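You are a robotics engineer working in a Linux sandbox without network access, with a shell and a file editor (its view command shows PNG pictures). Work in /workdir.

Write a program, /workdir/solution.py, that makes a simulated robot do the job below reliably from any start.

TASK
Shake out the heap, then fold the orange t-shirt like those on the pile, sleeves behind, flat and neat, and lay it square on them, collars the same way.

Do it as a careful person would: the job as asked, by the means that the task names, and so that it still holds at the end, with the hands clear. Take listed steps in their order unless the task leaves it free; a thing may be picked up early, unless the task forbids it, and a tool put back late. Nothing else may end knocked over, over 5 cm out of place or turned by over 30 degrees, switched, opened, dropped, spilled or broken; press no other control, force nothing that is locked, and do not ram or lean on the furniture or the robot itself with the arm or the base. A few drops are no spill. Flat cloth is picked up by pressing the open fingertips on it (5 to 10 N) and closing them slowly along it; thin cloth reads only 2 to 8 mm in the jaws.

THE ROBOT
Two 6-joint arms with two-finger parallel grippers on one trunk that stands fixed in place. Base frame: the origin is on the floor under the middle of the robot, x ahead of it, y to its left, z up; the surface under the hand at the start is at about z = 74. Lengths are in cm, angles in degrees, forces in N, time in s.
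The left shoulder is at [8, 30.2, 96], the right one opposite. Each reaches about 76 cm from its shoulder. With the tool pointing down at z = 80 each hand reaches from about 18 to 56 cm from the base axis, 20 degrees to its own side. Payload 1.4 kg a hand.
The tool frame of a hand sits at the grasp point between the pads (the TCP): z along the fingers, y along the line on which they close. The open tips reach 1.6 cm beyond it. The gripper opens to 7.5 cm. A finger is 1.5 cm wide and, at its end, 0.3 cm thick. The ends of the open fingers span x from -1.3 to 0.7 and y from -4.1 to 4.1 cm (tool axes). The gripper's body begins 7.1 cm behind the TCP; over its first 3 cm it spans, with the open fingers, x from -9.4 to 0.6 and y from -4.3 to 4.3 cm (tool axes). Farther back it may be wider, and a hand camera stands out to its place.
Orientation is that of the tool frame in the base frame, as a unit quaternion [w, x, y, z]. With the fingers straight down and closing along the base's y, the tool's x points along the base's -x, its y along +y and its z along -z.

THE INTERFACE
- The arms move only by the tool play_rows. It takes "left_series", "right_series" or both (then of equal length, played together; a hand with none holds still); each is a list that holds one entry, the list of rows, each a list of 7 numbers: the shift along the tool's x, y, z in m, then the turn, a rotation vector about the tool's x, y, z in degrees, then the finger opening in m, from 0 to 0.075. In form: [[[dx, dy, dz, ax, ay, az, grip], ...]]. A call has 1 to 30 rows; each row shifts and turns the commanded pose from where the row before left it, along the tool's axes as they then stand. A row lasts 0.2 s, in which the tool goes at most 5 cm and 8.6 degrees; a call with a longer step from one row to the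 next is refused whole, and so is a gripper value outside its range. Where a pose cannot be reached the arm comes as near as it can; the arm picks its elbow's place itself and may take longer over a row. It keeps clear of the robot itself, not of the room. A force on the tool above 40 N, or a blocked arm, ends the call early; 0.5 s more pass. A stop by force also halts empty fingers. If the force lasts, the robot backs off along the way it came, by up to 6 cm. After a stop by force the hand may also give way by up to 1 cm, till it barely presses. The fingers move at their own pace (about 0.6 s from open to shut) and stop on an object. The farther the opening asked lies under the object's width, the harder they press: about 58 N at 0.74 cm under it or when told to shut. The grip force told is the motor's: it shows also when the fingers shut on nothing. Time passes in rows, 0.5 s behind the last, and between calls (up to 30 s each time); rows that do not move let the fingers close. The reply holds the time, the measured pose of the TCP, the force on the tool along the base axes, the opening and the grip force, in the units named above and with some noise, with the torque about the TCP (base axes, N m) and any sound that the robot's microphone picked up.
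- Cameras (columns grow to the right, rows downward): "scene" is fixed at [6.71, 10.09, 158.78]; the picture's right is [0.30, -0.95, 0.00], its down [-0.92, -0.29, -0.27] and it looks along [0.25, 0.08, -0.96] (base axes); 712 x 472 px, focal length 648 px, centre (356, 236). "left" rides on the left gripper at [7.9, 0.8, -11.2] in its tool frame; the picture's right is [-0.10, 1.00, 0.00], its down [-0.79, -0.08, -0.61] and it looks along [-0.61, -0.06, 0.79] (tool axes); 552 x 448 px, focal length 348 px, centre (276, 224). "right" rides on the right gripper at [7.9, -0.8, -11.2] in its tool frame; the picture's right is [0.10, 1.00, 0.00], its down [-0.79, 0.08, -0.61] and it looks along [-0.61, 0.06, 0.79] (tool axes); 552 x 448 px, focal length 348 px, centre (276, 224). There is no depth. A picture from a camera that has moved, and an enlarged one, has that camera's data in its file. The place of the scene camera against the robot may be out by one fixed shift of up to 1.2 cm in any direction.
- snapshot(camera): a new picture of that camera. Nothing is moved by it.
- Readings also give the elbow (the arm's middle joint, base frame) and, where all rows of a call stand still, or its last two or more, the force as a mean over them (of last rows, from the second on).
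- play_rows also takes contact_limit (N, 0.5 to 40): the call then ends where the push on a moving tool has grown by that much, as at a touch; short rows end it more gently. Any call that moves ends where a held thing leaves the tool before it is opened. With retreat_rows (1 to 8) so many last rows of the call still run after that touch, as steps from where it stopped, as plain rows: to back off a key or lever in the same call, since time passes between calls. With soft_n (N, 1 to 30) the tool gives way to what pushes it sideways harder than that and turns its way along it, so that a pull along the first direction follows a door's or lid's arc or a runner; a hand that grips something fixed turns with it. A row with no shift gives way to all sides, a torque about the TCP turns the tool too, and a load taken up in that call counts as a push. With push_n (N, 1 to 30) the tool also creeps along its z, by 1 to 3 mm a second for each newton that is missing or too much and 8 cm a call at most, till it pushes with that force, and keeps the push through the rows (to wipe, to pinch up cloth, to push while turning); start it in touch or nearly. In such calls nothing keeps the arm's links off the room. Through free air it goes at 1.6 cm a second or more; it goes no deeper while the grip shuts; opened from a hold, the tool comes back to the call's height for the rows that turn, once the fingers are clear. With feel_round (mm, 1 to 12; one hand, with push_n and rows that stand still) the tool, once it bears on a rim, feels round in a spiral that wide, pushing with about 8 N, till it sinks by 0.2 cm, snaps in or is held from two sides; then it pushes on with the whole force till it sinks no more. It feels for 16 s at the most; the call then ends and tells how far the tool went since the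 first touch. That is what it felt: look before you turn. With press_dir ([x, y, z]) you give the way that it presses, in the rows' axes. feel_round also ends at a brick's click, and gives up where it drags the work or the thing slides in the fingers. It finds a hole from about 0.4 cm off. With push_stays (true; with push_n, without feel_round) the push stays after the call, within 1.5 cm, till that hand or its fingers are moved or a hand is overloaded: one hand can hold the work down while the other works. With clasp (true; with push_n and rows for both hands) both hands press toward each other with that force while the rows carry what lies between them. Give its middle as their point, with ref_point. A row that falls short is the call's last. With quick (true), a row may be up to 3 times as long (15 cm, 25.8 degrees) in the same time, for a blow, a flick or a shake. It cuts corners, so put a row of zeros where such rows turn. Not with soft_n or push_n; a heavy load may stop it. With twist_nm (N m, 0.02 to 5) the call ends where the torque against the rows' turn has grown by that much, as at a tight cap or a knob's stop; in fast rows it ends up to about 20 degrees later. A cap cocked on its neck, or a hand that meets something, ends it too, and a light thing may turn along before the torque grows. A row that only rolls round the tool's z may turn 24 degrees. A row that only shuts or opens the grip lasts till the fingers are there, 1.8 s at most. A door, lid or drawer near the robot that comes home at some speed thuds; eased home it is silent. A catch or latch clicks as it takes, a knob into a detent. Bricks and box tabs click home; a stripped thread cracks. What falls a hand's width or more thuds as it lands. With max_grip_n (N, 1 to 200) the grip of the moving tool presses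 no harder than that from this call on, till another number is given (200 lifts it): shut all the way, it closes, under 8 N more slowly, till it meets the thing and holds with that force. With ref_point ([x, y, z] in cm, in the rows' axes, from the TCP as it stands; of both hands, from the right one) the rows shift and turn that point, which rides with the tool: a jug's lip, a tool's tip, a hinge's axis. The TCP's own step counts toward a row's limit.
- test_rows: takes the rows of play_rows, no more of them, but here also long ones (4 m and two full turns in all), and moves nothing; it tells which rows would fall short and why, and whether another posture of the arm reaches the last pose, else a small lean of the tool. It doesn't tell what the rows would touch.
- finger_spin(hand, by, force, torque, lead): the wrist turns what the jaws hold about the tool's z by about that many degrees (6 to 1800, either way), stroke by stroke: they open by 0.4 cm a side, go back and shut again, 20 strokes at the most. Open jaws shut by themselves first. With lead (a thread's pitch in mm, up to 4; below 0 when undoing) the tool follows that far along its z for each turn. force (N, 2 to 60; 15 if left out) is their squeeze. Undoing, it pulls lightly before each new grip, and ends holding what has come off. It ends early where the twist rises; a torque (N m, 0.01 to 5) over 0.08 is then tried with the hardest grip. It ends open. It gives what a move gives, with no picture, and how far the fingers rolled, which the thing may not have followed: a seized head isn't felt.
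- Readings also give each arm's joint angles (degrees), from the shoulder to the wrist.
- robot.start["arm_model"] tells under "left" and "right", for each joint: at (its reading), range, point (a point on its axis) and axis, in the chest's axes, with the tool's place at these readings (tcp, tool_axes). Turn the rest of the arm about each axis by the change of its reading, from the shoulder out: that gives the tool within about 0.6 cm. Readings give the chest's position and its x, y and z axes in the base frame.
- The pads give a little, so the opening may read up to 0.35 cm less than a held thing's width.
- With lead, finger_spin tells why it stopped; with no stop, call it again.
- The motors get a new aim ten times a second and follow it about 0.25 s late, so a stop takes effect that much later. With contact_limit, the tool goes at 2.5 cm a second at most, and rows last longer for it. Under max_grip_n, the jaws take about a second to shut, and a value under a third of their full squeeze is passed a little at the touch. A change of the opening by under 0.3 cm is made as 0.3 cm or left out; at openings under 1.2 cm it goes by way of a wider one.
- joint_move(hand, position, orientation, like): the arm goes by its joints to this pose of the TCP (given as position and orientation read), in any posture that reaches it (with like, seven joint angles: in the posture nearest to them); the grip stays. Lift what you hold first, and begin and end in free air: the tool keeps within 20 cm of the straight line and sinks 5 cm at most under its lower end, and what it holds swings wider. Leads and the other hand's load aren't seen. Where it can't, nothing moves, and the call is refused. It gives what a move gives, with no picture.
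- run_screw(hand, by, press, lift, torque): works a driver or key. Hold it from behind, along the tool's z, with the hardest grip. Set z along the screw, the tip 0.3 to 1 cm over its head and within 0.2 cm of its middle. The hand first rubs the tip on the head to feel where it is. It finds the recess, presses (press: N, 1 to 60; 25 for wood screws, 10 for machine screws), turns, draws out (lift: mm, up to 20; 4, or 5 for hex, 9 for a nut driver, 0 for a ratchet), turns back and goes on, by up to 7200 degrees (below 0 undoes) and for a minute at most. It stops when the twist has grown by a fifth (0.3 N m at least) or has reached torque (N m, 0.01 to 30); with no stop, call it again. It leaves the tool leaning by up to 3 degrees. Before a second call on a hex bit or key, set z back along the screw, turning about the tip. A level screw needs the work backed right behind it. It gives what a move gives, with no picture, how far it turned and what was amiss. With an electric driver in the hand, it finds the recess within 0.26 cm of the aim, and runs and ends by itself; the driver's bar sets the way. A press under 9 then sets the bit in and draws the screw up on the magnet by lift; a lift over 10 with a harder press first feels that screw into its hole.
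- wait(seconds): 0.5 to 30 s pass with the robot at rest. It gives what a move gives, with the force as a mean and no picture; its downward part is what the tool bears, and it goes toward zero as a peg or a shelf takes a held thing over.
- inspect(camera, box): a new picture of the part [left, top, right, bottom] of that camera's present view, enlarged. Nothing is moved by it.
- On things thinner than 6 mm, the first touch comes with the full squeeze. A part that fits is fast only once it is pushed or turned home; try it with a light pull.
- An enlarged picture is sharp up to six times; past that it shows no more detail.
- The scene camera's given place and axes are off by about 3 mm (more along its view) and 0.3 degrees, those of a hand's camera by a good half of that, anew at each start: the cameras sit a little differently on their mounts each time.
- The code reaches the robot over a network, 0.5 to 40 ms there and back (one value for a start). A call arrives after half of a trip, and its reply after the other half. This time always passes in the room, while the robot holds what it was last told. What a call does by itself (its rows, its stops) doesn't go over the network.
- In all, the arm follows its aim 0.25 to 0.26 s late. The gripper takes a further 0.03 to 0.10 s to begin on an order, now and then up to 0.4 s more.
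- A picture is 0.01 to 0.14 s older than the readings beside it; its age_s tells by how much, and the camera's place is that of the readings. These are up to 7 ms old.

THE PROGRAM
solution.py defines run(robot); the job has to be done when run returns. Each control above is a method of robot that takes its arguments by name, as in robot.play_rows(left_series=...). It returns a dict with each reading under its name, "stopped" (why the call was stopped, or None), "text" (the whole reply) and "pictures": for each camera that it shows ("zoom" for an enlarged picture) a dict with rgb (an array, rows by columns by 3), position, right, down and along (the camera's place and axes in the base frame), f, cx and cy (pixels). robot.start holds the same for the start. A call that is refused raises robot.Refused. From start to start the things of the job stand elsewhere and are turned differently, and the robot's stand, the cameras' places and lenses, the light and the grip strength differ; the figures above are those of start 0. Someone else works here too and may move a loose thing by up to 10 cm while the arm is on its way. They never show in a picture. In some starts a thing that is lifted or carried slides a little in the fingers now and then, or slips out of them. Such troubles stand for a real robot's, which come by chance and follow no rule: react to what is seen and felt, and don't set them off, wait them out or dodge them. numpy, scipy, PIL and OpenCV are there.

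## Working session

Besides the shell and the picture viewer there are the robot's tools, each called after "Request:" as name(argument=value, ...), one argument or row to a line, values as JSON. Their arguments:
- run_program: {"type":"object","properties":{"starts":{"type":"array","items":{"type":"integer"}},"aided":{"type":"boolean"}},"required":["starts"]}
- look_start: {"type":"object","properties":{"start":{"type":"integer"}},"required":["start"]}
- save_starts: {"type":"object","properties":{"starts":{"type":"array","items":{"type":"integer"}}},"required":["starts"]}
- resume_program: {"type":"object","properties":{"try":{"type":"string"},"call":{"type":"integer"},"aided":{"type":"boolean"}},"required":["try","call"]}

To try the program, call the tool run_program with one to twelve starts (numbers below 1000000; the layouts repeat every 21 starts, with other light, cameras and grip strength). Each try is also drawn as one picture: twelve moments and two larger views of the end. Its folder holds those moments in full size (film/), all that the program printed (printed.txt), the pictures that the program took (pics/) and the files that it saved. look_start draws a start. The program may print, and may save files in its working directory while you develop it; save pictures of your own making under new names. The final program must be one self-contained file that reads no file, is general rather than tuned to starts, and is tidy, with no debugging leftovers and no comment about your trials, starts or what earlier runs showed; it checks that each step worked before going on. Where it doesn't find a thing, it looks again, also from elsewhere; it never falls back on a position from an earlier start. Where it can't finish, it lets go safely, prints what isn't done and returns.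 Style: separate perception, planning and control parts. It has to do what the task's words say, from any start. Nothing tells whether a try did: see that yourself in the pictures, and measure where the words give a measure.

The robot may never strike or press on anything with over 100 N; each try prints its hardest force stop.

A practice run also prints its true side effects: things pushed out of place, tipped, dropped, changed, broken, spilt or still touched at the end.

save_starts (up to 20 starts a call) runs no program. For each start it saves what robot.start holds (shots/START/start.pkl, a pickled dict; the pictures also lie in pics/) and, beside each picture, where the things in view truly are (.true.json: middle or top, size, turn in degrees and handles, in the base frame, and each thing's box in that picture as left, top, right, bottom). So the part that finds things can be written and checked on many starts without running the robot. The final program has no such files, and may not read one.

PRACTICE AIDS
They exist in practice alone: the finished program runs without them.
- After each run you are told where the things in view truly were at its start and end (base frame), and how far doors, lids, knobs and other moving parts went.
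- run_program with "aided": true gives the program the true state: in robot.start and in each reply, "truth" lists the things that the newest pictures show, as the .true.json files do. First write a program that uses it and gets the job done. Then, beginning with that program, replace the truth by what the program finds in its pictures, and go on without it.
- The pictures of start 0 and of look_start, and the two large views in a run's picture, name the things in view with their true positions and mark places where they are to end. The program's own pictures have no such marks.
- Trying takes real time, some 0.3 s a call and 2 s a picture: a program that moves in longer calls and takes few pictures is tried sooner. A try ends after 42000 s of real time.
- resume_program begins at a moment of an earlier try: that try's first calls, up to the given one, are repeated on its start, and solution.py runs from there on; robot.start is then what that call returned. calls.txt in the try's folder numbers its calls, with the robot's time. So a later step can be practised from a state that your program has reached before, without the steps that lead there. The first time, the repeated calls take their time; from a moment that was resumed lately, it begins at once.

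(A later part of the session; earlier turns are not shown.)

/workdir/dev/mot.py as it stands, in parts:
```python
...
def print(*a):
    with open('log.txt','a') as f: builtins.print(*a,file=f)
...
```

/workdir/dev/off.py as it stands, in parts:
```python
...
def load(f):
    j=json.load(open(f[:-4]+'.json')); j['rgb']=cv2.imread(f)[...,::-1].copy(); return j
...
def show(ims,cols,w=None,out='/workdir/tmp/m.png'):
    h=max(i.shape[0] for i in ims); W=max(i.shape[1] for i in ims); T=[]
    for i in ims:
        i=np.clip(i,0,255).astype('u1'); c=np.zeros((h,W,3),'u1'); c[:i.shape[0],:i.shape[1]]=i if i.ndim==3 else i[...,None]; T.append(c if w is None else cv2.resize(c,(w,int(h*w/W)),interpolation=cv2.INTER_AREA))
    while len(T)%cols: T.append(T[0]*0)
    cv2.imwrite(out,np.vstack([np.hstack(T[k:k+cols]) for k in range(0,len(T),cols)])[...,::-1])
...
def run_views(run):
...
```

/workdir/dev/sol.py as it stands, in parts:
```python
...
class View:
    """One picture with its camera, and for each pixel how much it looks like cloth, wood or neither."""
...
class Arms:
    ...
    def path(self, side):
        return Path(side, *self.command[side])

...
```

```bash
cd /workdir && for s in 77 82 87 79; do echo "== $s"; grep -E "^   (push|sag|pile|top dot|TROUBLE|step)|TROUBLE|WARN|!|push_pile|see (scene|right) .*P7" runs/042_start$s/log.txt | sed -E 's/ T \[\[.*top [0-9.]+//' | awk '/push \[/{f=1} f' | cut -c1-170 | head -${N:-46}; done
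```

```text
== 77
   push [-16.  -15.5   0.    1.   27. ] (46.4,-19.4,-35.0) 0.72
   push cost 9.02
WARN reach travel<_feel_table<push_pile right [ 28.8 -56.4  79.5] 3 -5.4
#111 [travel<_feel_table<push_pile] 4s t=175.7 | r [ 28.6 -56.4  80.4] e[-0.1  0.   0.9] 3d F[-4  6  0] g0.0
    ! right hand out of reach, approached as far as the arm can: row 11 (row 11: joint 4 at its end (1 is at the shoulder); short by 0.9 cm and 2.0 degrees)
   TROUBLE push a move ended early: out of reach
WARN reach move_pile<fold right [ 28.6 -56.4  88. ] 3 -15.3
    ! right hand out of reach, approached as far as the arm can: row 1 (row 1: joint 4 at its end (1 is at the shoulder); short by 3.0 cm and 0.0 degrees)
TROUBLE a move ended early: out of reach
== 82
   push [16.  15.5  0.  -1.  11. ] (47.3,-38.1,3.5) 246.7
   push cost 6.49
#90 [travel<_feel_table<push_pile] 3s t=148.2 | r [53.  -7.1 80.1] e[-0.8 -0.1  0.6] 2d F[-1  0  0] g0.0
#91 [_feel_table<push_pile<move_pile] 1s t=150.1 | r [53.  -7.  75.6] e[0.4 0.6 2.1] 1d F[-4  0  6] g0.0
   sag 0.06
#92 [push_pile<move_pile<fold] 1s t=151.0 | r [53.8 -7.8 75.7] e[-0.5  0.6 -0.1] 1d F[ 3  4 -1] g0.0
   step 0.0 r [-0.5  0.6 -0.1] 
#93 [push_pile<move_pile<fold] 1s t=151.9 | r [54.9 -9.8 75.7] e[-0.2  1.  -0.1] 1d F[ 4  6 -1] g0.0
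   step 0.1 r [-0.2  1.  -0.1] 
#94 [push_pile<move_pile<fold] 1s t=153.1 | r [ 57.7 -14.2  75.8] e[-0.1  0.6 -0. ] 2d F[1 3 0] g0.0
   step 0.1 r [-0.1  0.6  0.1] 
#95 [push_pile<move_pile<fold] 1s t=154.2 | r [ 59.6 -17.7  76.3] e[-0.3  0.5  0.4] 1d F[-8 -3  1] g0.0
   step 0.1 r [-0.3  0.5  0.5] 
#96 [push_pile<move_pile<fold] 1s t=155.3 | r [ 61.8 -21.2  76.6] e[0.  0.5 1.1] 1d F[-11   0   8] g0.0
   step -0.3 r [0.  0.5 0.8] 
#97 [push_pile<move_pile<fold] 1s t=156.8 | r [ 62.6 -17.4  87.5] e[ 1.2 -0.2 -0.8] 2d F[ 1  0 -1] g0.0
#99 see scene P78 [47.0, -38.5] 10.0 P76 [46.3, -38.1] 7.0 P74 [46.8, -38.3] 8.0
   pile (47.5,-38.4,4.0) 0.5
   top dot [-3.4 -0.4]
   push [-12.  -15.5   0.    1.   27. ] (51.5,-20.5,-32.8) 0.52
   push cost 5.64
#105 [travel<_feel_table<push_pile] 3s t=165.4 | r [ 35.5 -59.7  80. ] e[-0.8  0.7  0.4] 3d F[-6  8 -1] g0.0
#106 [_feel_table<push_pile<move_pile] 1s t=167.3 | r [ 36.1 -60.4  75.7] e[ 0.3 -0.4  1.6] 1d F[ 1 -1  4] g0.0
   sag 0.13
#107 [push_pile<move_pile<fold] 1s t=168.3 | r [ 36.  -59.9  75.8] e[-0.3 -1.  -0.1] 1d F[ 4 -9  0] g0.0
   step 0.0 r [-0.3 -1.  -0.1] 
#108 [push_pile<move_pile<fold] 1s t=169.2 | r [ 35.5 -57.1  75.8] e[-0.6 -0.7 -0.2] 1d F[ 3 -8  0] g0.0
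   step 0.1 r [-0.6 -0.7 -0.1] 
#109 [push_pile<move_pile<fold] 1s t=170.3 | r [ 34.3 -53.   75.7] e[-0.3 -1.5 -0.3] 2d F[ 2 -7  1] g0.0
   step 0.2 r [-0.3 -1.5 -0.2] 
#110 [push_pile<move_pile<fold] 1s t=171.4 | r [ 33.4 -48.9  75.7] e[-0.1 -1.3 -0.6] 2d F[ 2 -7  1] g0.0
   step 0.3 r [-0.1 -1.3 -0.3] 
#111 [push_pile<move_pile<fold] 1s t=172.6 | r [ 32.2 -44.8  75.6] e[-0.5 -1.2 -0.8] 2d F[ 0 -6 -2] g0.0
   step 0.5 r [-0.5 -1.2 -0.3] 
#112 [push_pile<move_pile<fold] 1s t=173.7 | r [ 31.8 -40.4  75.8] e[-0.5 -1.  -0.8] 3d F[ 2 -5 -2] g0.0
   step 0.7 r [-0.5 -1.  -0.1] 
#113 [push_pile<move_pile<fold] 13s t=174.8 | r [ 31.4 -36.3  76.1] e[-0.7 -1.  -0.6] 3d F[ 2 -5 -4] g0.0
   step 0.7 r [-0.7 -1.   0.2] 
#114 [push_pile<move_pile<fold] 21s t=175.9 | r [ 31.2 -31.8  76. ] e[-0.8 -0.8 -0.5] 3d F[ 1 -4 -2] g0.0
   step 0.6 r [-0.8 -0.8  0.1] 
#115 [push_pile<move_pile<fold] 20s t=177.1 | r [ 31.5 -27.4  75.9] e[-0.9 -0.7 -0.6] 3d F[ 1 -4 -2] g0.0
   step 0.6 r [-0.9 -0.7  0. ] 
#116 [push_pile<move_pile<fold] 13s t=178.6 | r [ 30.9 -31.1  89. ] e[ 0.9 -0.5 -0.3] 2d F[ 0  2 -1] g0.0
#120 see right P78 [50.5, -19.3] -27.0 P76 [50.2, -18.5] -29.0 P74 [50.4, -19.0] -28.0
   pile (50.3,-19.1,-28.1) 0.7
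   top dot [-2.7 -0. ]
== 87
   push [-16.  -15.5   0.    1.   21. ] (49.4,-17.4,-17.4) 8.41
   push cost 5.93
#78 [travel<_feel_table<push_pile] 4s t=141.3 | r [ 37.6 -53.1  80.6] e[-0.6  0.2  0.8] 2d F[0 0 1] g0.0
#79 [_feel_table<push_pile<move_pile] 1s t=143.2 | r [ 37.8 -53.4  76.2] e[ 0.3 -0.5  1.6] 2d F[ 0 -1  5] g0.0
   sag 0.35
#80 [push_pile<move_pile<fold] 1s t=144.2 | r [ 37.9 -53.   76.1] e[-0.  -1.2 -0.1] 2d F[ 4 -6  0] g0.0
   step 0.0 r [-0.  -1.2 -0.1] 
#81 [push_pile<move_pile<fold] 1s t=145.1 | r [ 37.  -50.5  76. ] e[-0.3 -1.2 -0.3] 1d F[ 4 -5  0] g0.0
   step 0.1 r [-0.3 -1.2 -0.2] 
#82 [push_pile<move_pile<fold] 1s t=146.2 | r [ 34.9 -46.5  75.9] e[-0.1 -1.3 -0.5] 2d F[ 4 -5 -2] g0.0
   step 0.2 r [-0.1 -1.3 -0.3] 
#83 [push_pile<move_pile<fold] 1s t=147.3 | r [ 33.1 -43.1  76.1] e[-0.2 -1.2 -0.6] 2d F[ 2 -5 -3] g0.0
   step 0.4 r [-0.2 -1.2 -0.1] 
#84 [push_pile<move_pile<fold] 1s t=148.5 | r [ 31.8 -39.7  76.3] e[-0.1 -1.3 -0.4] 2d F[ 2 -4 -2] g0.0
   step 0.5 r [-0.1 -1.3  0.1] 
#85 [push_pile<move_pile<fold] 1s t=149.6 | r [ 30.4 -36.   76.2] e[-0.4 -1.2 -0.5] 2d F[ 1 -3 -2] g0.0
   step 0.5 r [-0.4 -1.2 -0. ] 
#86 [push_pile<move_pile<fold] 1s t=150.7 | r [ 29.9 -32.3  76.3] e[-0.1 -1.2 -0.4] 2d F[ 3 -5 -2] g0.0
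   step 0.5 r [-0.1 -1.2  0.1] 
#87 [push_pile<move_pile<fold] 10s t=151.8 | r [ 28.6 -28.4  76.3] e[-0.9 -1.  -0.4] 3d F[ 2 -4 -1] g0.0
   step 0.4 r [-0.9 -1.   0. ] 
#88 [push_pile<move_pile<fold] 3s t=153.3 | r [ 29.1 -32.2  89.3] e[ 0.9 -0.5 -0.2] 2d F[ 0  2 -2] g0.0
#92 see right P78 [48.7, -17.5] -13.0 P76 [48.2, -16.8] -16.0 P74 [48.6, -17.2] -14.0
   pile (48.3,-17.0,-14.7) 0.75
   top dot [-2.8 -0.1]
   push [-19.  13.   1.   0.   9.] (53.7,-19.2,-27.4) 2.27
   push cost 5.85
#93 [travel<_feel_table<push_pile] 3s t=160.4 | r [27.5  1.4 79.6] e[-0.6 -0.7  0.1] 3d F[-1  1  2] g0.0
#94 [_feel_table<push_pile<move_pile] 1s t=162.3 | r [27.5  1.6 75.1] e[0.  0.5 0.8] 1d F[0 0 4] g0.0
   sag -0.5
#95 [push_pile<move_pile<fold] 1s t=163.2 | r [29.1  1.3 75.1] e[-0.4 -0.3 -0.3] 1d F[-1  0  0] g0.0
   step 0.0 r [-0.4 -0.3 -0.3] 
#96 [push_pile<move_pile<fold] 1s t=164.1 | r [31.7  0.4 75.2] e[-0.2 -0.6 -0.5] 1d F[ 0  2 -1] g0.0
   step 0.2 r [-0.2 -0.6 -0.2] 
#97 [push_pile<move_pile<fold] 6s t=165.2 | r [36.1  0.8 76.5] e[-0.  -0.4  0.7] 1d F[-2 -4  2] g0.0
   step 0.4 r [-0.  -0.4  1.1] 
#98 [push_pile<move_pile<fold] 11s t=166.2 | r [39.2  0.8 75.7] e[-0.2 -0.6  0.6] 1d F[-4 -4  2] g0.0
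   step -0.3 r [-0.2 -0.6  0.3] 
#99 [push_pile<move_pile<fold] 14s t=167.2 | r [42.6  1.  75.6] e[-0.1 -0.3  0.6] 1d F[-4 -4  3] g0.0
   step -0.5 r [-0.1 -0.3  0.1] 
#100 [push_pile<move_pile<fold] 20s t=168.7 | r [39.6  3.7 87.1] e[ 0.9  0.3 -0.6] 2d F[ 1  0 -1] g0.0
#104 see right P78 [48.7, -17.5] -13.0 P76 [48.2, -16.8] -16.0 P74 [48.6, -17.2] -14.0
   pile (48.2,-17.0,-14.2) 0.76
   top dot [-2.8 -0.1]
   push [-19.  13.   1.   0.  11.] (54.9,-19.8,-29.7) 2.38
   push cost 5.99
== 79
   push [-16.  -15.5   0.    1.   25. ] (49.6,-16.4,-18.3) 6.53
   push cost 6.25
#190 [travel<_feel_table<push_pile] 4s t=321.6 | r [ 40.4 -54.9  79.8] e[-0.7  0.5 -0.1] 3d F[-7  6 -1] g0.0
#191 [_feel_table<push_pile<move_pile] 1s t=323.5 | r [ 40.8 -55.3  76. ] e[ 0.3 -0.2  1.5] 1d F[-2  0  4] g0.0
   sag 0.13
#192 [push_pile<move_pile<fold] 1s t=324.4 | r [ 40.9 -55.   76. ] e[ 0.3 -0.9 -0.2] 2d F[ 7 -6  0] g0.0
   step 0.0 r [ 0.3 -0.9 -0.2] 
#193 [push_pile<move_pile<fold] 1s t=325.3 | r [ 39.5 -52.7  76. ] e[-0.4 -1.  -0.3] 1d F[ 4 -7  0] g0.0
   step 0.1 r [-0.4 -1.  -0.2] 
#194 [push_pile<move_pile<fold] 1s t=326.4 | r [ 36.9 -48.8  76. ] e[-0.3 -1.2 -0.4] 2d F[ 4 -5 -1] g0.0
   step 0.2 r [-0.3 -1.2 -0.2] 
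#195 [push_pile<move_pile<fold] 1s t=327.6 | r [ 34.2 -45.2  75.9] e[-0.8 -0.8 -0.6] 3d F[ 2 -5 -2] g0.0
   step 0.4 r [-0.8 -0.8 -0.2] 
#196 [push_pile<move_pile<fold] 1s t=328.7 | r [ 33.1 -42.2  76.2] e[-0.2 -1.2 -0.5] 2d F[ 3 -5 -2] g0.0
   step 0.5 r [-0.2 -1.2  0. ] 
#197 [push_pile<move_pile<fold] 1s t=329.8 | r [ 31.5 -38.4  76.3] e[-0.4 -1.  -0.4] 2d F[ 3 -4 -2] g0.0
   step 0.5 r [-0.4 -1.   0.1] 
#198 [push_pile<move_pile<fold] 6s t=331.0 | r [ 30.3 -34.7  76.2] e[-0.5 -1.  -0.4] 2d F[ 3 -4 -2] g0.0
   step 0.4 r [-0.5 -1.   0.1] 
#199 [push_pile<move_pile<fold] 17s t=332.1 | r [ 29.2 -31.1  76.1] e[-0.7 -1.1 -0.5] 3d F[ 2 -5 -3] g0.0
   step 0.4 r [-0.7 -1.1 -0.1] 
#200 [push_pile<move_pile<fold] 15s t=333.2 | r [ 29.  -26.7  76.5] e[-0.6 -0.5 -0.2] 2d F[ 3 -2 -3] g0.0
   step 0.5 r [-0.6 -0.5  0.3] 
#201 [push_pile<move_pile<fold] 7s t=334.7 | r [ 29.  -30.9  89. ] e[ 0.8 -0.5 -0.4] 2d F[-1  1 -2] g0.0
#205 see right P78 [49.0, -16.1] -13.0 P76 [48.5, -15.4] -15.0 P74 [48.9, -15.9] -14.0
   pile (49.3,-15.9,-15.2) 0.69
   top dot [-2.8 -0.3]
   push [-19.  13.   1.   0.   9.] (54.7,-18.4,-27.8) 2.97
   push cost 5.45
#206 [travel<_feel_table<push_pile] 4s t=342.2 | r [28.5  2.2 80.1] e[-0.9 -0.6  0.3] 2d F[1 0 2] g0.0
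#207 [_feel_table<push_pile<move_pile] 2s t=344.2 | r [28.4  2.3 76. ] e[-0.3  0.4  1.5] 1d F[-2 -1  8] g0.0
   sag 0.21
#208 [push_pile<move_pile<fold] 1s t=345.1 | r [30.   1.9 76.2] e[-0.8 -0.5  0. ] 1d F[-1 -4  1] g0.0
   step 0.0 r [-0.8 -0.5  0. ] 
#209 [push_pile<move_pile<fold] 6s t=346.0 | r [32.6  1.5 76.6] e[-0.6 -0.2  0.4] 1d F[-4 -4  3] g0.0
   step -0.0 r [-0.6 -0.2  0.4] 
#210 [push_pile<move_pile<fold] 20s t=347.1 | r [36.   2.3 76. ] e[-1.4  0.4  0.2] 2d F[-5 -4  2] g0.0
   step -0.3 r [-1.4  0.4 -0.1] 
#211 [push_pile<move_pile<fold] 19s t=348.1 | r [39.4  2.7 76.3] e[-1.4  0.6  0.3] 2d F[-6 -4  2] g0.0
   step -0.2 r [-1.4  0.6  0.1] 
#212 [push_pile<move_pile<fold] 19s t=349.0 | r [42.5  3.5 76.1] e[-1.5  1.3  0.1] 4d F[-7 -5  2] g0.0
   step -0.3 r [-1.5  1.3 -0.2] 
#213 [push_pile<move_pile<fold] 29s t=350.5 | r [40.7  4.5 87.8] e[ 0.6  0.3 -0.9] 1d F[ 1  0 -1] g0.0
#217 see right P78 [54.6, -18.1] -23.0 P76 [54.3, -17.4] -25.0 P74 [54.6, -17.8] -24.0
   pile (55.1,-18.1,-24.7) 0.69
   top dot [-3.1 -0.3]
```

```bash
cd /workdir && for s in 82 79 87 84 86 81; do echo "== $s"; grep -E "^   (push \[|pile|top dot|TROUBLE|packet)|TROUBLE|WARN|!|see (scene|right) .*P7" runs/042_start$s/log.txt | sed -E 's/ T \[\[.*top [0-9.]+//; s/P76.*P74/B/' | awk '{k=$0; sub(/^#[0-9]+ see [a-z()]+ /,"",k)} k!=p{print} {p=k}' | cut -c1-120 | tr '\n' '|' | sed 's/|   push/\n push/g; s/|   packet/\n packet/'; echo; done
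```

```text
== 82
#2 see scene P78 [46.1, -31.6] 24.0 B [45.9, -31.4] 23.0|   pile (46.1,-32.0,23.4) 0.52|#14 see scene P78 [46.1, -31.6] 24.0 B [45.9, -31.4] 23.0|#28 see right B [45.9, -31.4] 23.0 P78 [46.1, -31.6] 24.0|#40 see scene P78 [46.1, -31.6] 24.0 P74 [45.9, -31.4] 23.0 P76 [45.4, -31.3] 22.0|#67 see scene P78 [46.1, -31.6] 24.0 B [45.9, -31.4] 23.0|   pile (46.4,-31.5,19.8) 0.52|   top dot [-3.  -0.2]
 push [16.  15.5  0.  -1.  11. ] (47.3,-38.1,3.5) 246.7|#99 see scene P78 [47.0, -38.5] 10.0 B [46.8, -38.3] 8.0|   pile (47.5,-38.4,4.0) 0.5|   top dot [-3.4 -0.4]
 push [-12.  -15.5   0.    1.   27. ] (51.5,-20.5,-32.8) 0.52|#120 see right P78 [50.5, -19.3] -27.0 B [50.4, -19.0] -28.0|   pile (50.3,-19.1,-28.1) 0.7|   top dot [-2.7 -0. ]|#127 see right B [50.4, -19.0] -28.0|#133 see scene P78 [50.4, -19.3] -27.0 P74 [50.4, -19.0] -28.0 P76 [50.2, -18.5] -29.0|#140 see right P78 [50.4, -19.3] -27.0 B [50.4, -19.0] -28.0|   pile (50.4,-19.0,-27.4) 0.72
 packet [-0.2 -0.4] 0.0 [0.1 0.1] 0.71|#146 see right P78 [50.4, -19.3] -27.0 B [50.4, -19.0] -28.0|   pile (50.4,-19.1,-27.4) 0.74|   top dot [-3.1 -0.5]
 push [-16.   15.5   0.   -1.   33. ] (49.4,-37.9,21.7) 21.53|#164 see scene P78 [50.2, -39.5] 19.0 B [50.0, -39.3] 18.0|   pile (50.4,-39.5,14.4) 0.43|   pile (50.5,-39.5,14.7) 0.75|   top dot [-3.4 -0.8]
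 push [ -4.  -15.5   0.    1.    9. ] (48.5,-31.6,9.2) 11.79|#181 see scene P78 [50.2, -32.5] 9.0 P76 [49.5, -32.0] 7.0|#183 see right P78 [50.2, -32.5] 9.0 B [50.0, -32.3] 8.0|   pile (50.4,-32.3,5.5) 0.48|   pile (50.5,-32.4,4.9) 0.66|   top dot [-3.5 -0.4]
 push [-16.   15.5   0.   -1.    9. ] (51.1,-37.6,18.3) 26.76|#198 see scene P78 [51.2, -37.5] 21.0 B [50.9, -37.3] 20.0|   pile (50.9,-37.2,17.0) 0.46|   pile (51.0,-37.3,16.4) 0.75|   top dot [-2.9 -0.9]
 push [ -4.  -15.5   0.    1.   11. ] (49.0,-27.5,9.7) 20.75|#215 see scene P78 [48.8, -28.3] 14.0|#217 see right P78 [48.8, -28.3] 14.0 B [48.6, -28.1] 13.0|   pile (49.1,-27.3,7.2) 0.52|   top dot [-3.4 -1.4]
 push [-16.   15.5   0.   -1.   11. ] (50.6,-34.6,23.6) 14.02|#230 see scene P78 [51.8, -33.1] 29.0|#232 see right P78 [51.8, -33.1] 29.0 B [51.5, -32.9] 27.0|   pile (51.7,-32.7,24.6) 0.52|   top dot [-3.3 -1.3]|#237 see scene P78 [51.8, -33.1] 29.0|
== 79
#2 see scene P78 [50.0, -31.1] 20.0|#4 see right P78 [50.0, -31.1] 20.0 B [49.7, -30.9] 19.0|   pile (49.8,-31.2,18.8) 0.78|#7 see scene P78 [50.0, -31.1] 20.0|#9 see right B [49.7, -30.9] 19.0 P78 [50.0, -31.1] 20.0|#14 see scene P78 [50.0, -31.1] 20.0 B [49.7, -30.9] 19.0|#24 see scene P78 [50.0, -31.1] 20.0|#26 see right B [49.7, -30.9] 19.0 P78 [50.0, -31.1] 20.0|#35 see scene P78 [50.0, -31.1] 20.0 B [49.7, -30.9] 19.0|#41 see right B [49.7, -30.9] 19.0 P78 [50.0, -31.1] 20.0|#48 see scene P78 [50.0, -31.1] 20.0 P74 [49.7, -30.9] 19.0 P76 [49.2, -30.8] 17.0|#63 see scene P78 [50.0, -31.1] 20.0|#67 see right P78 [50.0, -31.1] 20.0 B [49.7, -30.9] 19.0|#78 see scene P78 [50.0, -31.1] 20.0 P76 [49.2, -30.8] 17.0|#81 see right B [49.7, -30.9] 19.0 P78 [50.0, -31.1] 20.0|#92 see scene P78 [50.0, -31.1] 20.0|#96 see right P78 [50.0, -31.1] 20.0 B [49.7, -30.9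] 19.0|#99 see right B [49.7, -30.9] 19.0 P78 [50.0, -31.1] 20.0|#111 see scene P78 [50.0, -31.1] 20.0 P76 [49.2, -30.8] 17.0|#115 see right P78 [50.0, -31.1] 20.0 B [49.7, -30.9] 19.0|#118 see right B [49.7, -30.9] 19.0 P78 [50.0, -31.1] 20.0|#126 see scene P78 [50.0, -31.1] 20.0|#128 see right B [49.7, -30.9] 19.0 P78 [50.0, -31.1] 20.0|#138 see scene P78 [50.0, -31.1] 20.0 P74 [49.7, -30.9] 19.0 P76 [49.2, -30.8] 17.0|#150 see scene P78 [50.0, -31.1] 20.0 B [49.7, -30.9] 19.0|#165 see scene P78 [50.0, -31.1] 20.0 P76 [49.2, -30.8] 17.0|#169 see right P78 [50.0, -31.1] 20.0 B [49.7, -30.9] 19.0|   pile (49.8,-31.3,18.9) 0.77|   top dot [-2.6  0.5]
 push [-16.  -15.5   0.    1.   25. ] (49.6,-16.4,-18.3) 6.53|#205 see right P78 [49.0, -16.1] -13.0 B [48.9, -15.9] -14.0|   pile (49.3,-15.9,-15.2) 0.69|   top dot [-2.8 -0.3]
 push [-19.  13.   1.   0.   9.] (54.7,-18.4,-27.8) 2.97|#217 see right P78 [54.6, -18.1] -23.0 B [54.6, -17.8] -24.0|   pile (55.1,-18.1,-24.7) 0.69|   top dot [-3.1 -0.3]|#231 see scene P78 [54.6, -18.1] -23.0 B [54.6, -17.8] -24.0|#245 see right P78 [54.6, -18.2] -23.0 B [54.6, -17.8] -24.0|   pile (54.9,-17.9,-23.1) 0.68
 packet [-0.3 -0.7] 2.5 [0.3 0.4] 1.58|#249 see right P78 [54.6, -18.2] -23.0 B [54.6, -17.8] -24.0|   pile (54.7,-18.2,-24.2) 0.73|   top dot [-4.1 -0.6]
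 push [-16.   15.5   0.   -1.   29. ] (53.6,-34.5,18.8) 13.03|#267 see right P78 [55.0, -35.4] 17.0 B [54.8, -35.1] 15.0|   pile (53.9,-36.0,13.6) 0.7|
== 87
#4 see right P78 [49.6, -30.2] 17.0 B [49.4, -30.0] 15.0|   pile (48.8,-29.9,14.2) 0.69|#13 see scene P78 [49.6, -30.2] 17.0 B [49.4, -30.0] 15.0|#25 see right B [49.4, -30.0] 15.0 P78 [49.6, -30.2] 17.0|#34 see scene P78 [49.6, -30.2] 17.0 B [49.4, -30.0] 15.0|#37 see right B [49.4, -30.0] 15.0 P78 [49.6, -30.2] 17.0|#46 see scene P78 [49.6, -30.2] 17.0 B [49.4, -30.0] 15.0|   pile (48.7,-29.9,13.7) 0.75|   top dot [-2.2  0.3]
 push [-16.  -15.5   0.    1.   21. ] (49.4,-17.4,-17.4) 8.41|#92 see right P78 [48.7, -17.5] -13.0 B [48.6, -17.2] -14.0|   pile (48.3,-17.0,-14.7) 0.75|   top dot [-2.8 -0.1]
 push [-19.  13.   1.   0.   9.] (53.7,-19.2,-27.4) 2.27|#104 see right P78 [48.7, -17.5] -13.0 B [48.6, -17.2] -14.0|   pile (48.2,-17.0,-14.2) 0.76|   top dot [-2.8 -0.1]
 push [-19.  13.   1.   0.  11.] (54.9,-19.8,-29.7) 2.38|#116 see right P78 [48.7, -17.5] -13.0 B [48.6, -17.2] -14.0|   pile (48.3,-17.1,-14.7) 0.74|   top dot [-3.  0.]
 push [-19.  13.   1.   0.   9.] (53.7,-19.2,-27.3) 2.29|#128 see right P78 [48.7, -17.5] -13.0 B [48.6, -17.2] -14.0|   pile (48.2,-17.0,-14.2) 0.75|   top dot [-2.8 -0.1]
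 push [-19.  13.   1.   0.  11.] (54.9,-19.8,-29.7) 2.37|#140 see right P78 [48.7, -17.5] -13.0 B [48.6, -17.2] -14.0|   pile (48.3,-17.1,-14.7) 0.74|   top dot [-3.  0.]|#145 see right B [48.6, -17.2] -14.0 P78 [48.7, -17.5] -13.0|#151 see scene P78 [48.6, -17.5] -13.0 B [48.6, -17.2] -14.0|   pile (48.1,-17.5,-15.1) 0.86
 packet [-0.  -0.2] 13.25 [ 0.3 -0.5] -0.44|#167 see right P78 [48.6, -17.5] -13.0 B [48.6, -17.2] -14.0|   pile (48.1,-17.5,-15.0) 0.85|   top dot [-3.3  0.3]
 push [-16.   15.5   0.   -1.   21. ] (48.3,-29.2,16.2) 0.77|#182 see right P78 [48.9, -22.8] 0.0 P76 [48.3, -22.2] -2.0|   pile (48.4,-22.7,-2.0) 0.87|   top dot [-3.4  0.4]
 push [-12.   15.5   0.   -1.   11. ] (49.0,-30.0,12.9) 0.17|#194 see right P78 [49.7, -28.9] 12.0 B [49.6, -28.7] 11.0|   pile (48.9,-28.7,9.0) 0.87|   top dot [-2.9  0.1]
 push [-16.   15.5   0.   -1.    2. ] (49.4,-29.6,12.0) 0.32|#204 see right P78 [49.8, -29.0] 12.0 B [49.6, -28.8] 11.0|   pile (48.9,-28.8,9.1) 0.87|   top dot [-2.9  0.1]
 push [-16.   15.5   0.   -1.    2. ] (49.4,-29.7,12.1) 0.3|#214 see right P78 [49.8, -29.1] 12.0 B [49.6, -28.9] 11.0|   pile (49.0,-28.9,9.4) 0.7|   top dot [-2.9  0.1]
 push [-16.   15.5   0.   -1.    2. ] (49.4,-29.8,12.4) 0.26|#224 see right P78 [49.8, -29.2] 13.0 B [49.6, -29.0] 11.0|   pile (49.0,-29.1,10.1) 0.66|   top dot [-2.8  0.1]|
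== 84
#2 see scene P78 [47.3, -39.5] -17.0 B [47.2, -39.2] -18.0|   pile (47.6,-39.2,-19.4) 0.46|   pile (47.5,-39.1,-18.9) 0.72|#15 see scene P78 [47.3, -39.5] -17.0 B [47.2, -39.2] -18.0|#27 see right B [47.2, -39.2] -18.0 P78 [47.3, -39.5] -17.0|#39 see scene P78 [47.3, -39.5] -17.0 B [47.2, -39.2] -18.0|#80 see right B [47.2, -39.2] -18.0 P78 [47.3, -39.5] -17.0|#91 see scene P78 [47.3, -39.5] -17.0 B [47.2, -39.2] -18.0|#93 see right B [47.2, -39.2] -18.0 P78 [47.3, -39.5] -17.0|#101 see scene P78 [47.3, -39.5] -17.0 B [47.2, -39.2] -18.0|#115 see scene B [47.2, -39.2] -18.0|#129 see scene P78 [47.3, -39.5] -17.0 B [47.2, -39.2] -18.0|   pile (47.7,-39.1,-18.7) 0.69|   top dot [-2.8 -0.3]
 push [-16.  -15.5   0.    1.   19. ] (53.4,-30.0,-46.9) 1.07|#161 see right P78 [52.3, -29.5] -43.0 B [52.4, -29.3] -45.0|   pile (52.9,-29.2,-45.0) 0.73|   top dot [-2.9 -0.4]|#172 see scene P78 [52.3, -29.5] -43.0 P74 [52.4, -29.3] -45.0 P76 [52.2, -28.7] -46.0|#178 see scene P78 [52.3, -29.6] -43.0 P74 [52.4, -29.3] -45.0 P76 [52.2, -28.7] -46.0|#185 see right P78 [52.3, -29.6] -43.0 B [52.4, -29.3] -45.0|   pile (51.8,-26.7,-42.0) 0.76
 packet [-1.2  0.6] 0.0 [-2.3  1.4] 3.0|#189 see right P78 [52.3, -29.6] -43.0 B [52.4, -29.3] -45.0|   pile (51.7,-26.8,-42.3) 0.74|   top dot [-2.3 -0.7]
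 push [-16.   15.5   0.   -1.   17. ] (47.5,-37.7,-17.1) 1.25|#201 see scene P78 [47.7, -39.0] -20.0 B [47.7, -38.7] -22.0|   pile (45.7,-36.8,-20.4) 0.81|   top dot [-1.6 -0.5]|
== 86
#2 see scene P78 [50.0, -36.1] -5.0 B [49.9, -35.9] -6.0|   pile (49.9,-36.1,-7.6) 0.73|#14 see scene P78 [50.0, -36.1] -5.0 B [49.9, -35.9] -6.0|#26 see right B [49.9, -35.9] -6.0 P78 [50.0, -36.1] -5.0|#35 see scene P78 [50.0, -36.1] -5.0 B [49.9, -35.9] -6.0|#38 see right B [49.9, -35.9] -6.0 P78 [50.0, -36.1] -5.0|#47 see scene P78 [50.0, -36.1] -5.0 B [49.9, -35.9] -6.0|#78 see right B [49.9, -35.9] -6.0 P78 [50.0, -36.1] -5.0|#89 see scene P78 [50.0, -36.1] -5.0 B [49.9, -35.9] -6.0|#92 see right B [49.9, -35.9] -6.0 P78 [50.0, -36.1] -5.0|#104 see scene P78 [50.0, -36.1] -5.0 B [49.9, -35.9] -6.0|#107 see right B [49.9, -35.9] -6.0 P78 [50.0, -36.1] -5.0|#115 see scene P78 [50.0, -36.1] -5.0 B [49.9, -35.9] -6.0|#117 see right B [49.9, -35.9] -6.0 P78 [50.0, -36.1] -5.0|#128 see scene P78 [50.0, -36.1] -5.0 B [49.9, -35.9] -6.0|   pile (49.9,-36.0,-7.0) 0.75|   top dot [-3.  0.]
 push [-16.  -15.5   0.    1.   21. ] (54.2,-24.7,-38.2) 1.27|#186 see right P78 [53.7, -24.3] -36.0 B [53.7, -24.0] -37.0|   pile (53.8,-24.0,-36.5) 0.82|   top dot [-3.1 -0.6]|#198 see scene P78 [53.7, -24.3] -36.0 P74 [53.7, -24.0] -37.0 P76 [53.6, -23.5] -38.0|#199 see scene P78 [53.7, -24.3] -36.0 B [53.7, -24.0] -37.0|   pile (53.3,-24.5,-37.9) 0.9
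 packet [-0.  -0.1] 0.0 [ 0.4 -0.1] -1.43|#209 see right P78 [53.7, -24.3] -36.0 B [53.7, -24.0] -37.0|   pile (53.2,-24.5,-38.0) 0.9|   top dot [-3.  0.]
 push [-16.   15.5   0.   -1.   21. ] (48.5,-35.5,-6.8) 0.54|#222 see scene P78 [48.6, -36.4] -8.0 B [48.5, -36.1] -10.0|   pile (48.3,-36.4,-9.1) 0.84|   top dot [-3.1 -0.1]|
== 81
#2 see scene P78 [39.6, -36.6] 13.0 B [39.4, -36.4] 12.0|   pile (38.3,-35.9,10.8) 0.77|#15 see scene P78 [39.6, -36.6] 13.0 B [39.4, -36.4] 12.0|#29 see right B [39.4, -36.4] 12.0 P78 [39.6, -36.6] 13.0|#40 see scene P78 [39.6, -36.6] 13.0 P74 [39.4, -36.4] 12.0 P76 [38.9, -36.2] 10.0|#117 see scene P78 [39.6, -36.6] 13.0 B [39.4, -36.4] 12.0|#129 see scene P78 [39.6, -36.6] 13.0 P74 [39.4, -36.4] 12.0 P76 [38.9, -36.2] 10.0|#159 see scene P78 [39.6, -36.6] 13.0 B [39.4, -36.4] 12.0|   pile (38.2,-35.9,10.6) 0.9|   top dot [-1.3  0.3]
 push [16.  15.5  0.  -1.   5. ] (39.8,-38.3,3.2) 240.0|#186 see scene P78 [40.1, -39.1] 8.0 B [39.9, -38.9] 6.0|   pile (38.7,-38.3,5.7) 0.88|   top dot [-1.4  0.4]
 push [-16.  -15.5   0.    1.   31. ] (45.1,-20.9,-40.3) 0.34|#208 see right P78 [47.1, -21.8] -37.0 B [47.0, -21.6] -38.0|   pile (45.8,-20.1,-38.3) 0.9|   top dot [-1.4 -0.2]|#220 see scene P78 [47.5, -21.7] -38.0 P74 [47.0, -21.6] -38.0 P76 [47.3, -21.0] -41.0|#236 see right P78 [47.5, -21.7] -38.0 B [47.0, -21.6] -38.0|   pile (44.4,-19.8,-37.3) 0.92
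 packet [-0.8 -0.1] 15.75 [-2.5 -0.3] 0.95|TROUBLE the shirt does not lie square on the pile|
```

```bash
cd /workdir && awk '/packet/{f=1} f' runs/042_start82/log.txt | grep -E "push_pile|push \[" | cut -c1-130 | head -24; cat runs/042_start80/log.txt | cut -c1-200
```

```text
   push [-16.   15.5   0.   -1.   33. ] (49.4,-37.9,21.7) 21.53
#149 [travel<_feel_table<push_pile] 4s t=233.5 | r [44.1  6.2 79.7] e[-0.6 -0.1  0.1] 2d F[-7 -8 -1] g0.0
#150 [_feel_table<push_pile<move_pile] 2s t=235.5 | r [44.   6.2 75.8] e[0.1 0.6 2.1] 1d F[-7 -8  5] g0.0
#151 [push_pile<move_pile<restore_pile] 1s t=236.4 | r [44.   6.1 76. ] e[ 0.   1.1 -0. ] 1d F[4 8 1] g0.0
#152 [push_pile<move_pile<restore_pile] 1s t=237.3 | r [43.   4.3 75.9] e[ 0.1  1.5 -0.1] 2d F[ 4  9 -1] g0.0
#153 [push_pile<move_pile<restore_pile] 22s t=238.5 | r [41.   1.5 75.9] e[ 1.2  2.2 -0.2] 5d F[5 9 0] g0.0
#154 [push_pile<move_pile<restore_pile] 13s t=239.7 | r [38.1 -2.2 75.9] e[ 0.7  1.6 -0.4] 3d F[ 4  7 -1] g0.0
#155 [push_pile<move_pile<restore_pile] 29s t=240.8 | r [35.3 -6.  76. ] e[ 0.2  1.  -0.5] 1d F[ 2  6 -2] g0.0
#156 [push_pile<move_pile<restore_pile] 3s t=241.9 | r [33.3 -9.3 76.1] e[ 0.1  1.  -0.6] 1d F[ 2  5 -3] g0.0
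#157 [push_pile<move_pile<restore_pile] 21s t=243.1 | r [ 31.6 -12.8  76.3] e[ 0.   1.1 -0.5] 2d F[ 2  5 -2] g0.0
#158 [push_pile<move_pile<restore_pile] 16s t=244.2 | r [ 30.5 -16.7  76.4] e[ 0.1  0.9 -0.4] 2d F[ 1  4 -2] g0.0
#159 [push_pile<move_pile<restore_pile] 3s t=245.4 | r [ 29.2 -20.4  76.2] e[-0.1  1.1 -0.4] 3d F[ 1  5 -2] g0.0
#160 [push_pile<move_pile<restore_pile] 3s t=246.5 | r [ 28.6 -24.6  76.1] e[-0.2  0.7 -0.4] 2d F[ 1  4 -2] g0.0
#161 [push_pile<move_pile<restore_pile] 3s t=247.7 | r [ 28.2 -28.8  76.2] e[-0.5  0.4 -0.3] 2d F[ 1  4 -3] g0.0
#162 [push_pile<move_pile<restore_pile] 2s t=249.2 | r [ 27.8 -24.5  89.2] e[ 0.8  0.6 -0.2] 2d F[ 1 -1 -2] g0.0
   push [ -4.  -15.5   0.    1.    9. ] (48.5,-31.6,9.2) 11.79
#172 [travel<_feel_table<push_pile] 3s t=260.0 | r [ 50.1 -60.9  80.2] e[-0.7  0.   0.5] 1d F[0 0 0] g0.0
#173 [_feel_table<push_pile<move_pile] 2s t=261.9 | r [ 50.1 -60.9  75.7] e[ 0.3 -0.6  2.1] 1d F[-7  5  6] g0.0
#174 [push_pile<move_pile<restore_pile] 1s t=262.8 | r [ 50.2 -60.8  75.8] e[-0.2 -1.3 -0. ] 1d F[  5 -10   1] g0.0
#175 [push_pile<move_pile<restore_pile] 1s t=263.8 | r [ 49.5 -58.3  75.7] e[-0.2 -1.2 -0.1] 1d F[ 4 -8  0] g0.0
#176 [push_pile<move_pile<restore_pile] 24s t=264.9 | r [ 49.2 -54.3  75.8] e[ 0.7 -1.  -0.3] 2d F[ 5 -6  0] g0.0
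#177 [push_pile<move_pile<restore_pile] 29s t=265.8 | r [ 47.8 -52.1  75.7] e[ 0.4 -1.6 -0.4] 2d F[ 5 -7  0] g0.0
#178 [push_pile<move_pile<restore_pile] 28s t=266.7 | r [ 46.8 -49.5  75.7] e[ 0.4 -1.8 -0.5] 3d F[ 4 -6 -1] g0.0
#179 [push_pile<move_pile<restore_pile] 40s t=268.3 | r [ 47.9 -52.1  88.8] e[ 0.8 -0.1 -0.3] 2d F[1 1 0] g0.0
side line {'left': 1.8, 'right': 26.0}
#1 [travel<park<fit_pile] 1s t=2.4 | l [18.  52.8 99.8] e[-0.2 -0.1 -0.2] 2d F[-2 -5 -2] g4.5 | r [ 18.1 -53.2 100. ] e[-0.1 -0.3  0. ] 2d F[ 2 -5  1] g4.5
#2 see scene T [[37.1, 21.8, 74.9], [26.8, 18.3, 74.1], [36.3, 31.2, 74.8], [35.2, 14.1, 74.1]] neck [17.0, 23.9, 74.4] open 0.12 top 87.2 P78 [43.8, -36.0] -3.0 P76 [43.2, -35.4] -6.0 P74 [43.6, -35.
#3 see scene(zoom)
#4 [travel<look_at<fit_pile] 2s t=4.9 | r [ 38.6 -46.7 107.7] e[-0.2  0.4 -1.4] 4d F[ 0  0 -3] g0.0
#5 see right
#6 see right(zoom)
   lettering 0.0 3.32
   pile (16.4,24.3,-170.7) 0.27
#7 [travel<look_at<fit_pile] 4s t=7.7 | r [ 20.1  -0.8 108.3] e[ 0.2  0.4 -0.7] 2d F[-1  1  0] g0.0
#8 see right T [[37.1, 21.8, 74.9], [26.8, 18.3, 74.1], [36.3, 31.2, 74.8], [35.2, 14.1, 74.1]] neck [17.0, 23.9, 74.4] open 0.12 top 87.2
   lettering 0.0 3.45
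   pile (16.6,24.9,-172.2) 0.27
#9 [travel<look_at<fit_pile] 4s t=10.6 | r [  8.5  11.3 109.6] e[-0.1 -0.7  0.6] 3d F[-1  0  2] g0.0
#10 see right
   lettering 0.0 3.42
   pile (16.6,24.9,-172.4) 0.27
#11 [travel<look_at<fit_pile] 3s t=12.5 | r [  8.7  17.3 102.1] e[-0.2  0.4 -0.9] 1d F[ 0 -4 -6] g0.0
#12 see right
   lettering 0.0 3.41
   pile (16.7,25.1,-172.8) 0.27
#13 [travel<look_at<fit_pile] 4s t=15.3 | r [ 22.5   3.8 108.2] e[ 0.4  0.5 -0.8] 3d F[ 0 -1 -1] g0.0
#14 see right
   lettering 0.0 3.79
   pile (16.8,25.1,-173.6) 0.27
TROUBLE the pile was not found
```

```bash
cd /workdir && cat > tmp/cls.py <<'E'
import sys; sys.path.insert(0,'/workdir/dev')
from sheet import *
ims=[]
for a in sys.argv[1:]:
    run,calls=a.split(':'); R=run_views(run)
    for c in calls.split(','):
        r=[r for r in R if r['call']==int(c)][0]; v=r['load']()
        ims+=[cv2.resize(load(r['file'])['rgb'],(460,305)),cv2.resize(np.dstack([v.cloth,v.wood,v.grey])*255,(460,305))]
        print(a,c,r['camera'],v.wood_colour)
show(ims,4)
E
rm -f tmp/m.png; python3 tmp/cls.py 042_start80:2,3,5,6 042_start85:71,140 042_start79:111 042_start78:131
```

```text
042_start80:2,3,5,6 2 scene [0.3 0.4]
042_start80:2,3,5,6 3 scene [0.3 0.4]
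042_start80:2,3,5,6 5 right [0.3 0.5]
042_start80:2,3,5,6 6 right [0.3 0.5]
042_start85:71,140 71 scene [0.3 0.5]
042_start85:71,140 140 scene [0.3 0.5]
042_start79:111 111 scene [0.3 0.4]
042_start78:131 131 scene [0.3 0.5]
```

View /workdir/tmp/m.png

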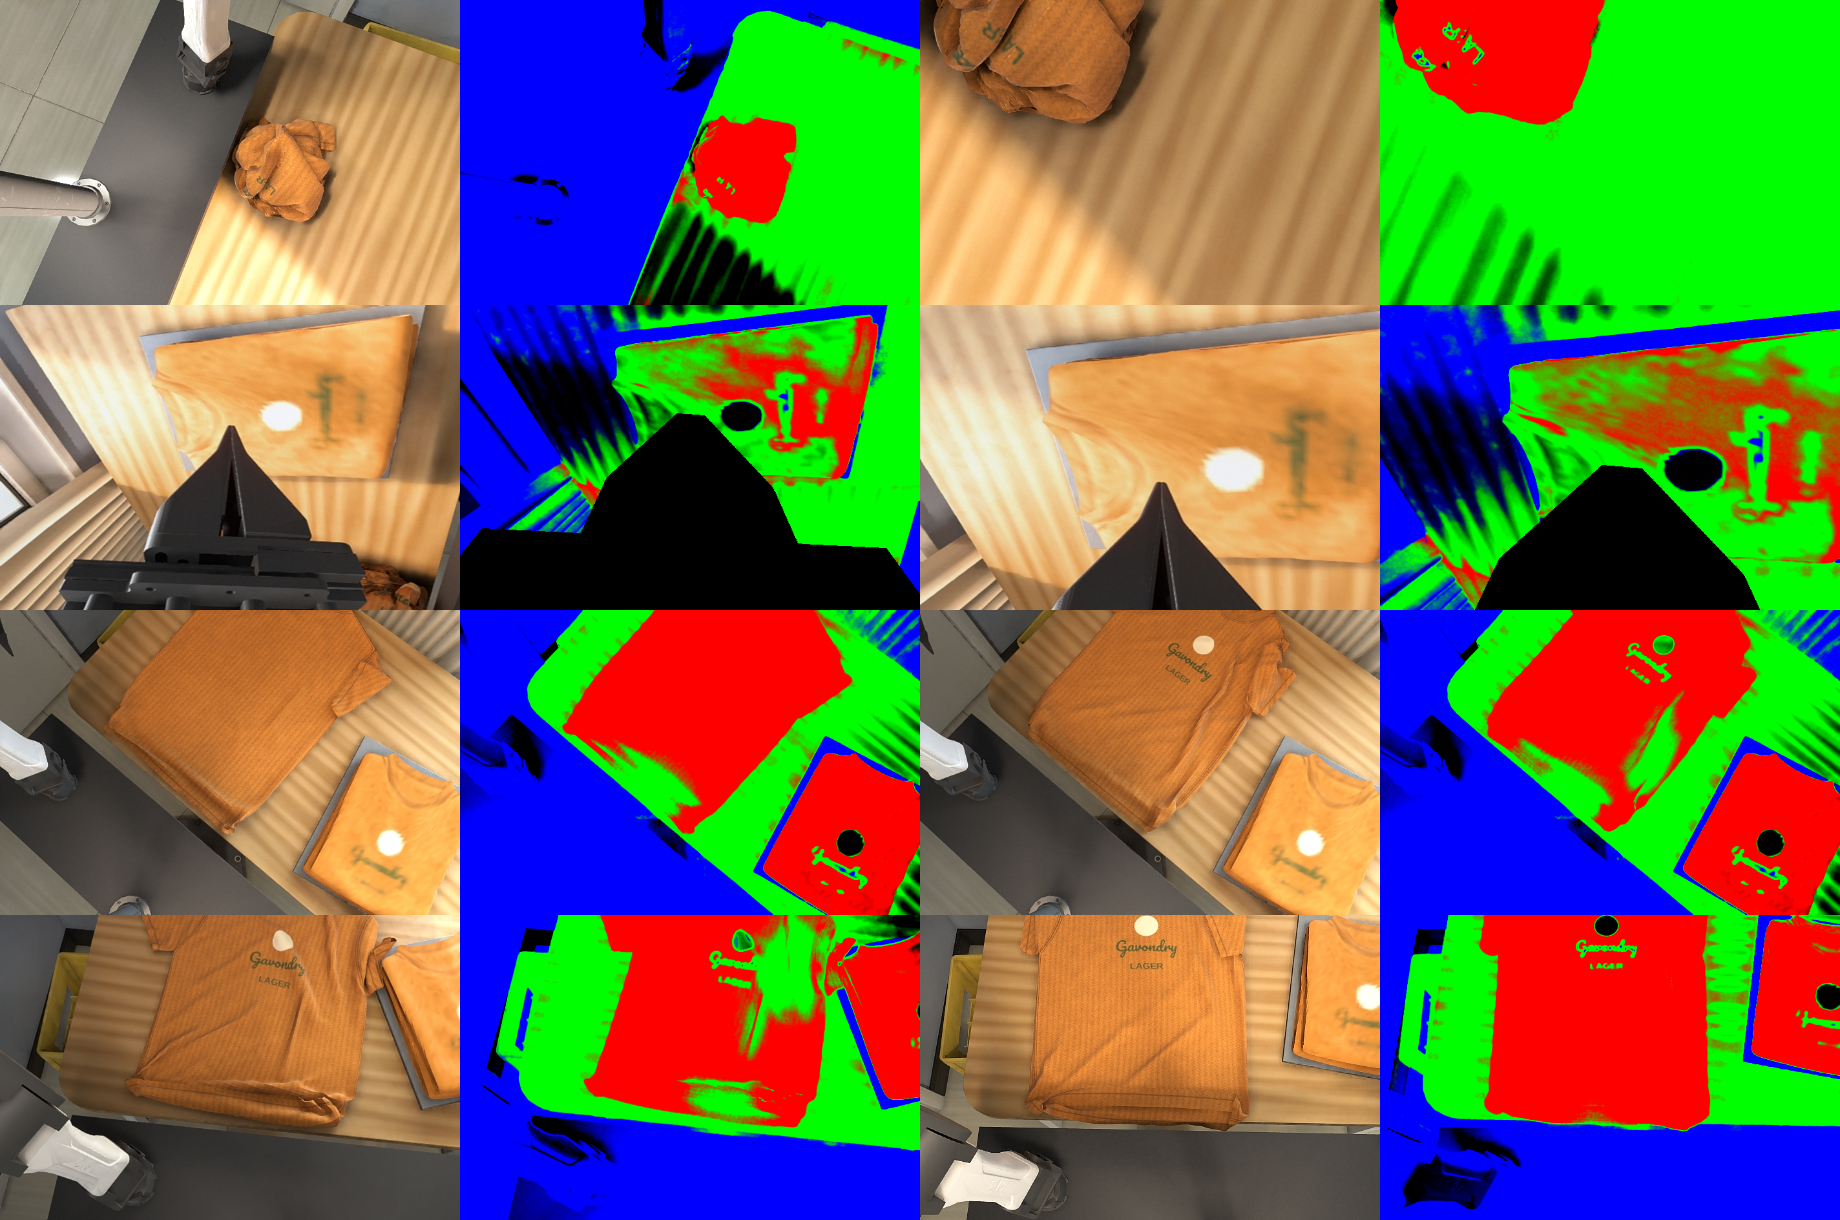

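```bash
cd /workdir && cat > tmp/idx.py <<'E'
import sys; sys.path.insert(0,'/workdir/dev')
from sheet import *
import sol
_w=View._wood_limit
def w(self,orange,warm):
    self.o=orange; self.lim=_w(self,orange,warm); return self.lim
View._wood_limit=w
def col(a): return cv2.applyColorMap(np.uint8(np.clip((a+.1)/.45,0,1)*255),cv2.COLORMAP_TURBO)[...,::-1]
ims=[]
for a in sys.argv[1:]:
    run,calls=a.split(':'); R=run_views(run)
    for c in calls.split(','):
        r=[r for r in R if r['call']==int(c)][0]; v=r['load']()
        ims+=[cv2.resize(x,(400,265)) for x in (col(v.o),col(v.lim))]
        print(a,c,r['camera'],[round(float(x),2) for x in v.wood_colour])
bar=col(np.tile(np.linspace(-.1,.35,400),(265,1))).copy()
for x in (0,.1,.2,.3): cv2.putText(bar,'|%.1f'%x,(int((x+.1)/.45*400),100),0,.6,(0,0,0),2)
show(ims+[bar],4)
E
rm -f tmp/m.png; python3 tmp/idx.py 042_start80:2,5 042_start85:71,140 042_start79:111 042_start78:131 042_start84:64; ls tmp/*.py | tr '\n' ' '
```

```text
042_start80:2,5 2 scene [0.25, 0.43]
042_start80:2,5 5 right [0.29, 0.48]
042_start85:71,140 71 scene [0.29, 0.45]
042_start85:71,140 140 scene [0.29, 0.45]
042_start79:111 111 scene [0.27, 0.41]
042_start78:131 131 scene [0.28, 0.47]
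042_start84:64 64 scene [0.26, 0.38]
tmp/b.py tmp/bench.py tmp/chroma.py tmp/cl.py tmp/cls.py tmp/cov.py tmp/fake.py tmp/fake2.py tmp/fake3.py tmp/fake4.py tmp/fitclear.py tmp/fl.py tmp/hemviews.py tmp/idx.py tmp/jpose.py tmp/k.py tmp/kin0.py tmp/kopt.py tmp/pd.py tmp/pk.py tmp/pl.py tmp/rect.py tmp/reg.py tmp/reg2.py tmp/stiff.py tmp/t1.py tmp/t10.py tmp/t11.py tmp/t12.py tmp/t2.py tmp/t3.py tmp/t4.py tmp/t5.py tmp/t6.py tmp/t7.py tmp/t8.py tmp/t9.py tmp/tab.py tmp/tt.py tmp/v1.py tmp/v2.py tmp/v3.py tmp/view.py tmp/wc.py tmp/who.py tmp/wl.py 
```

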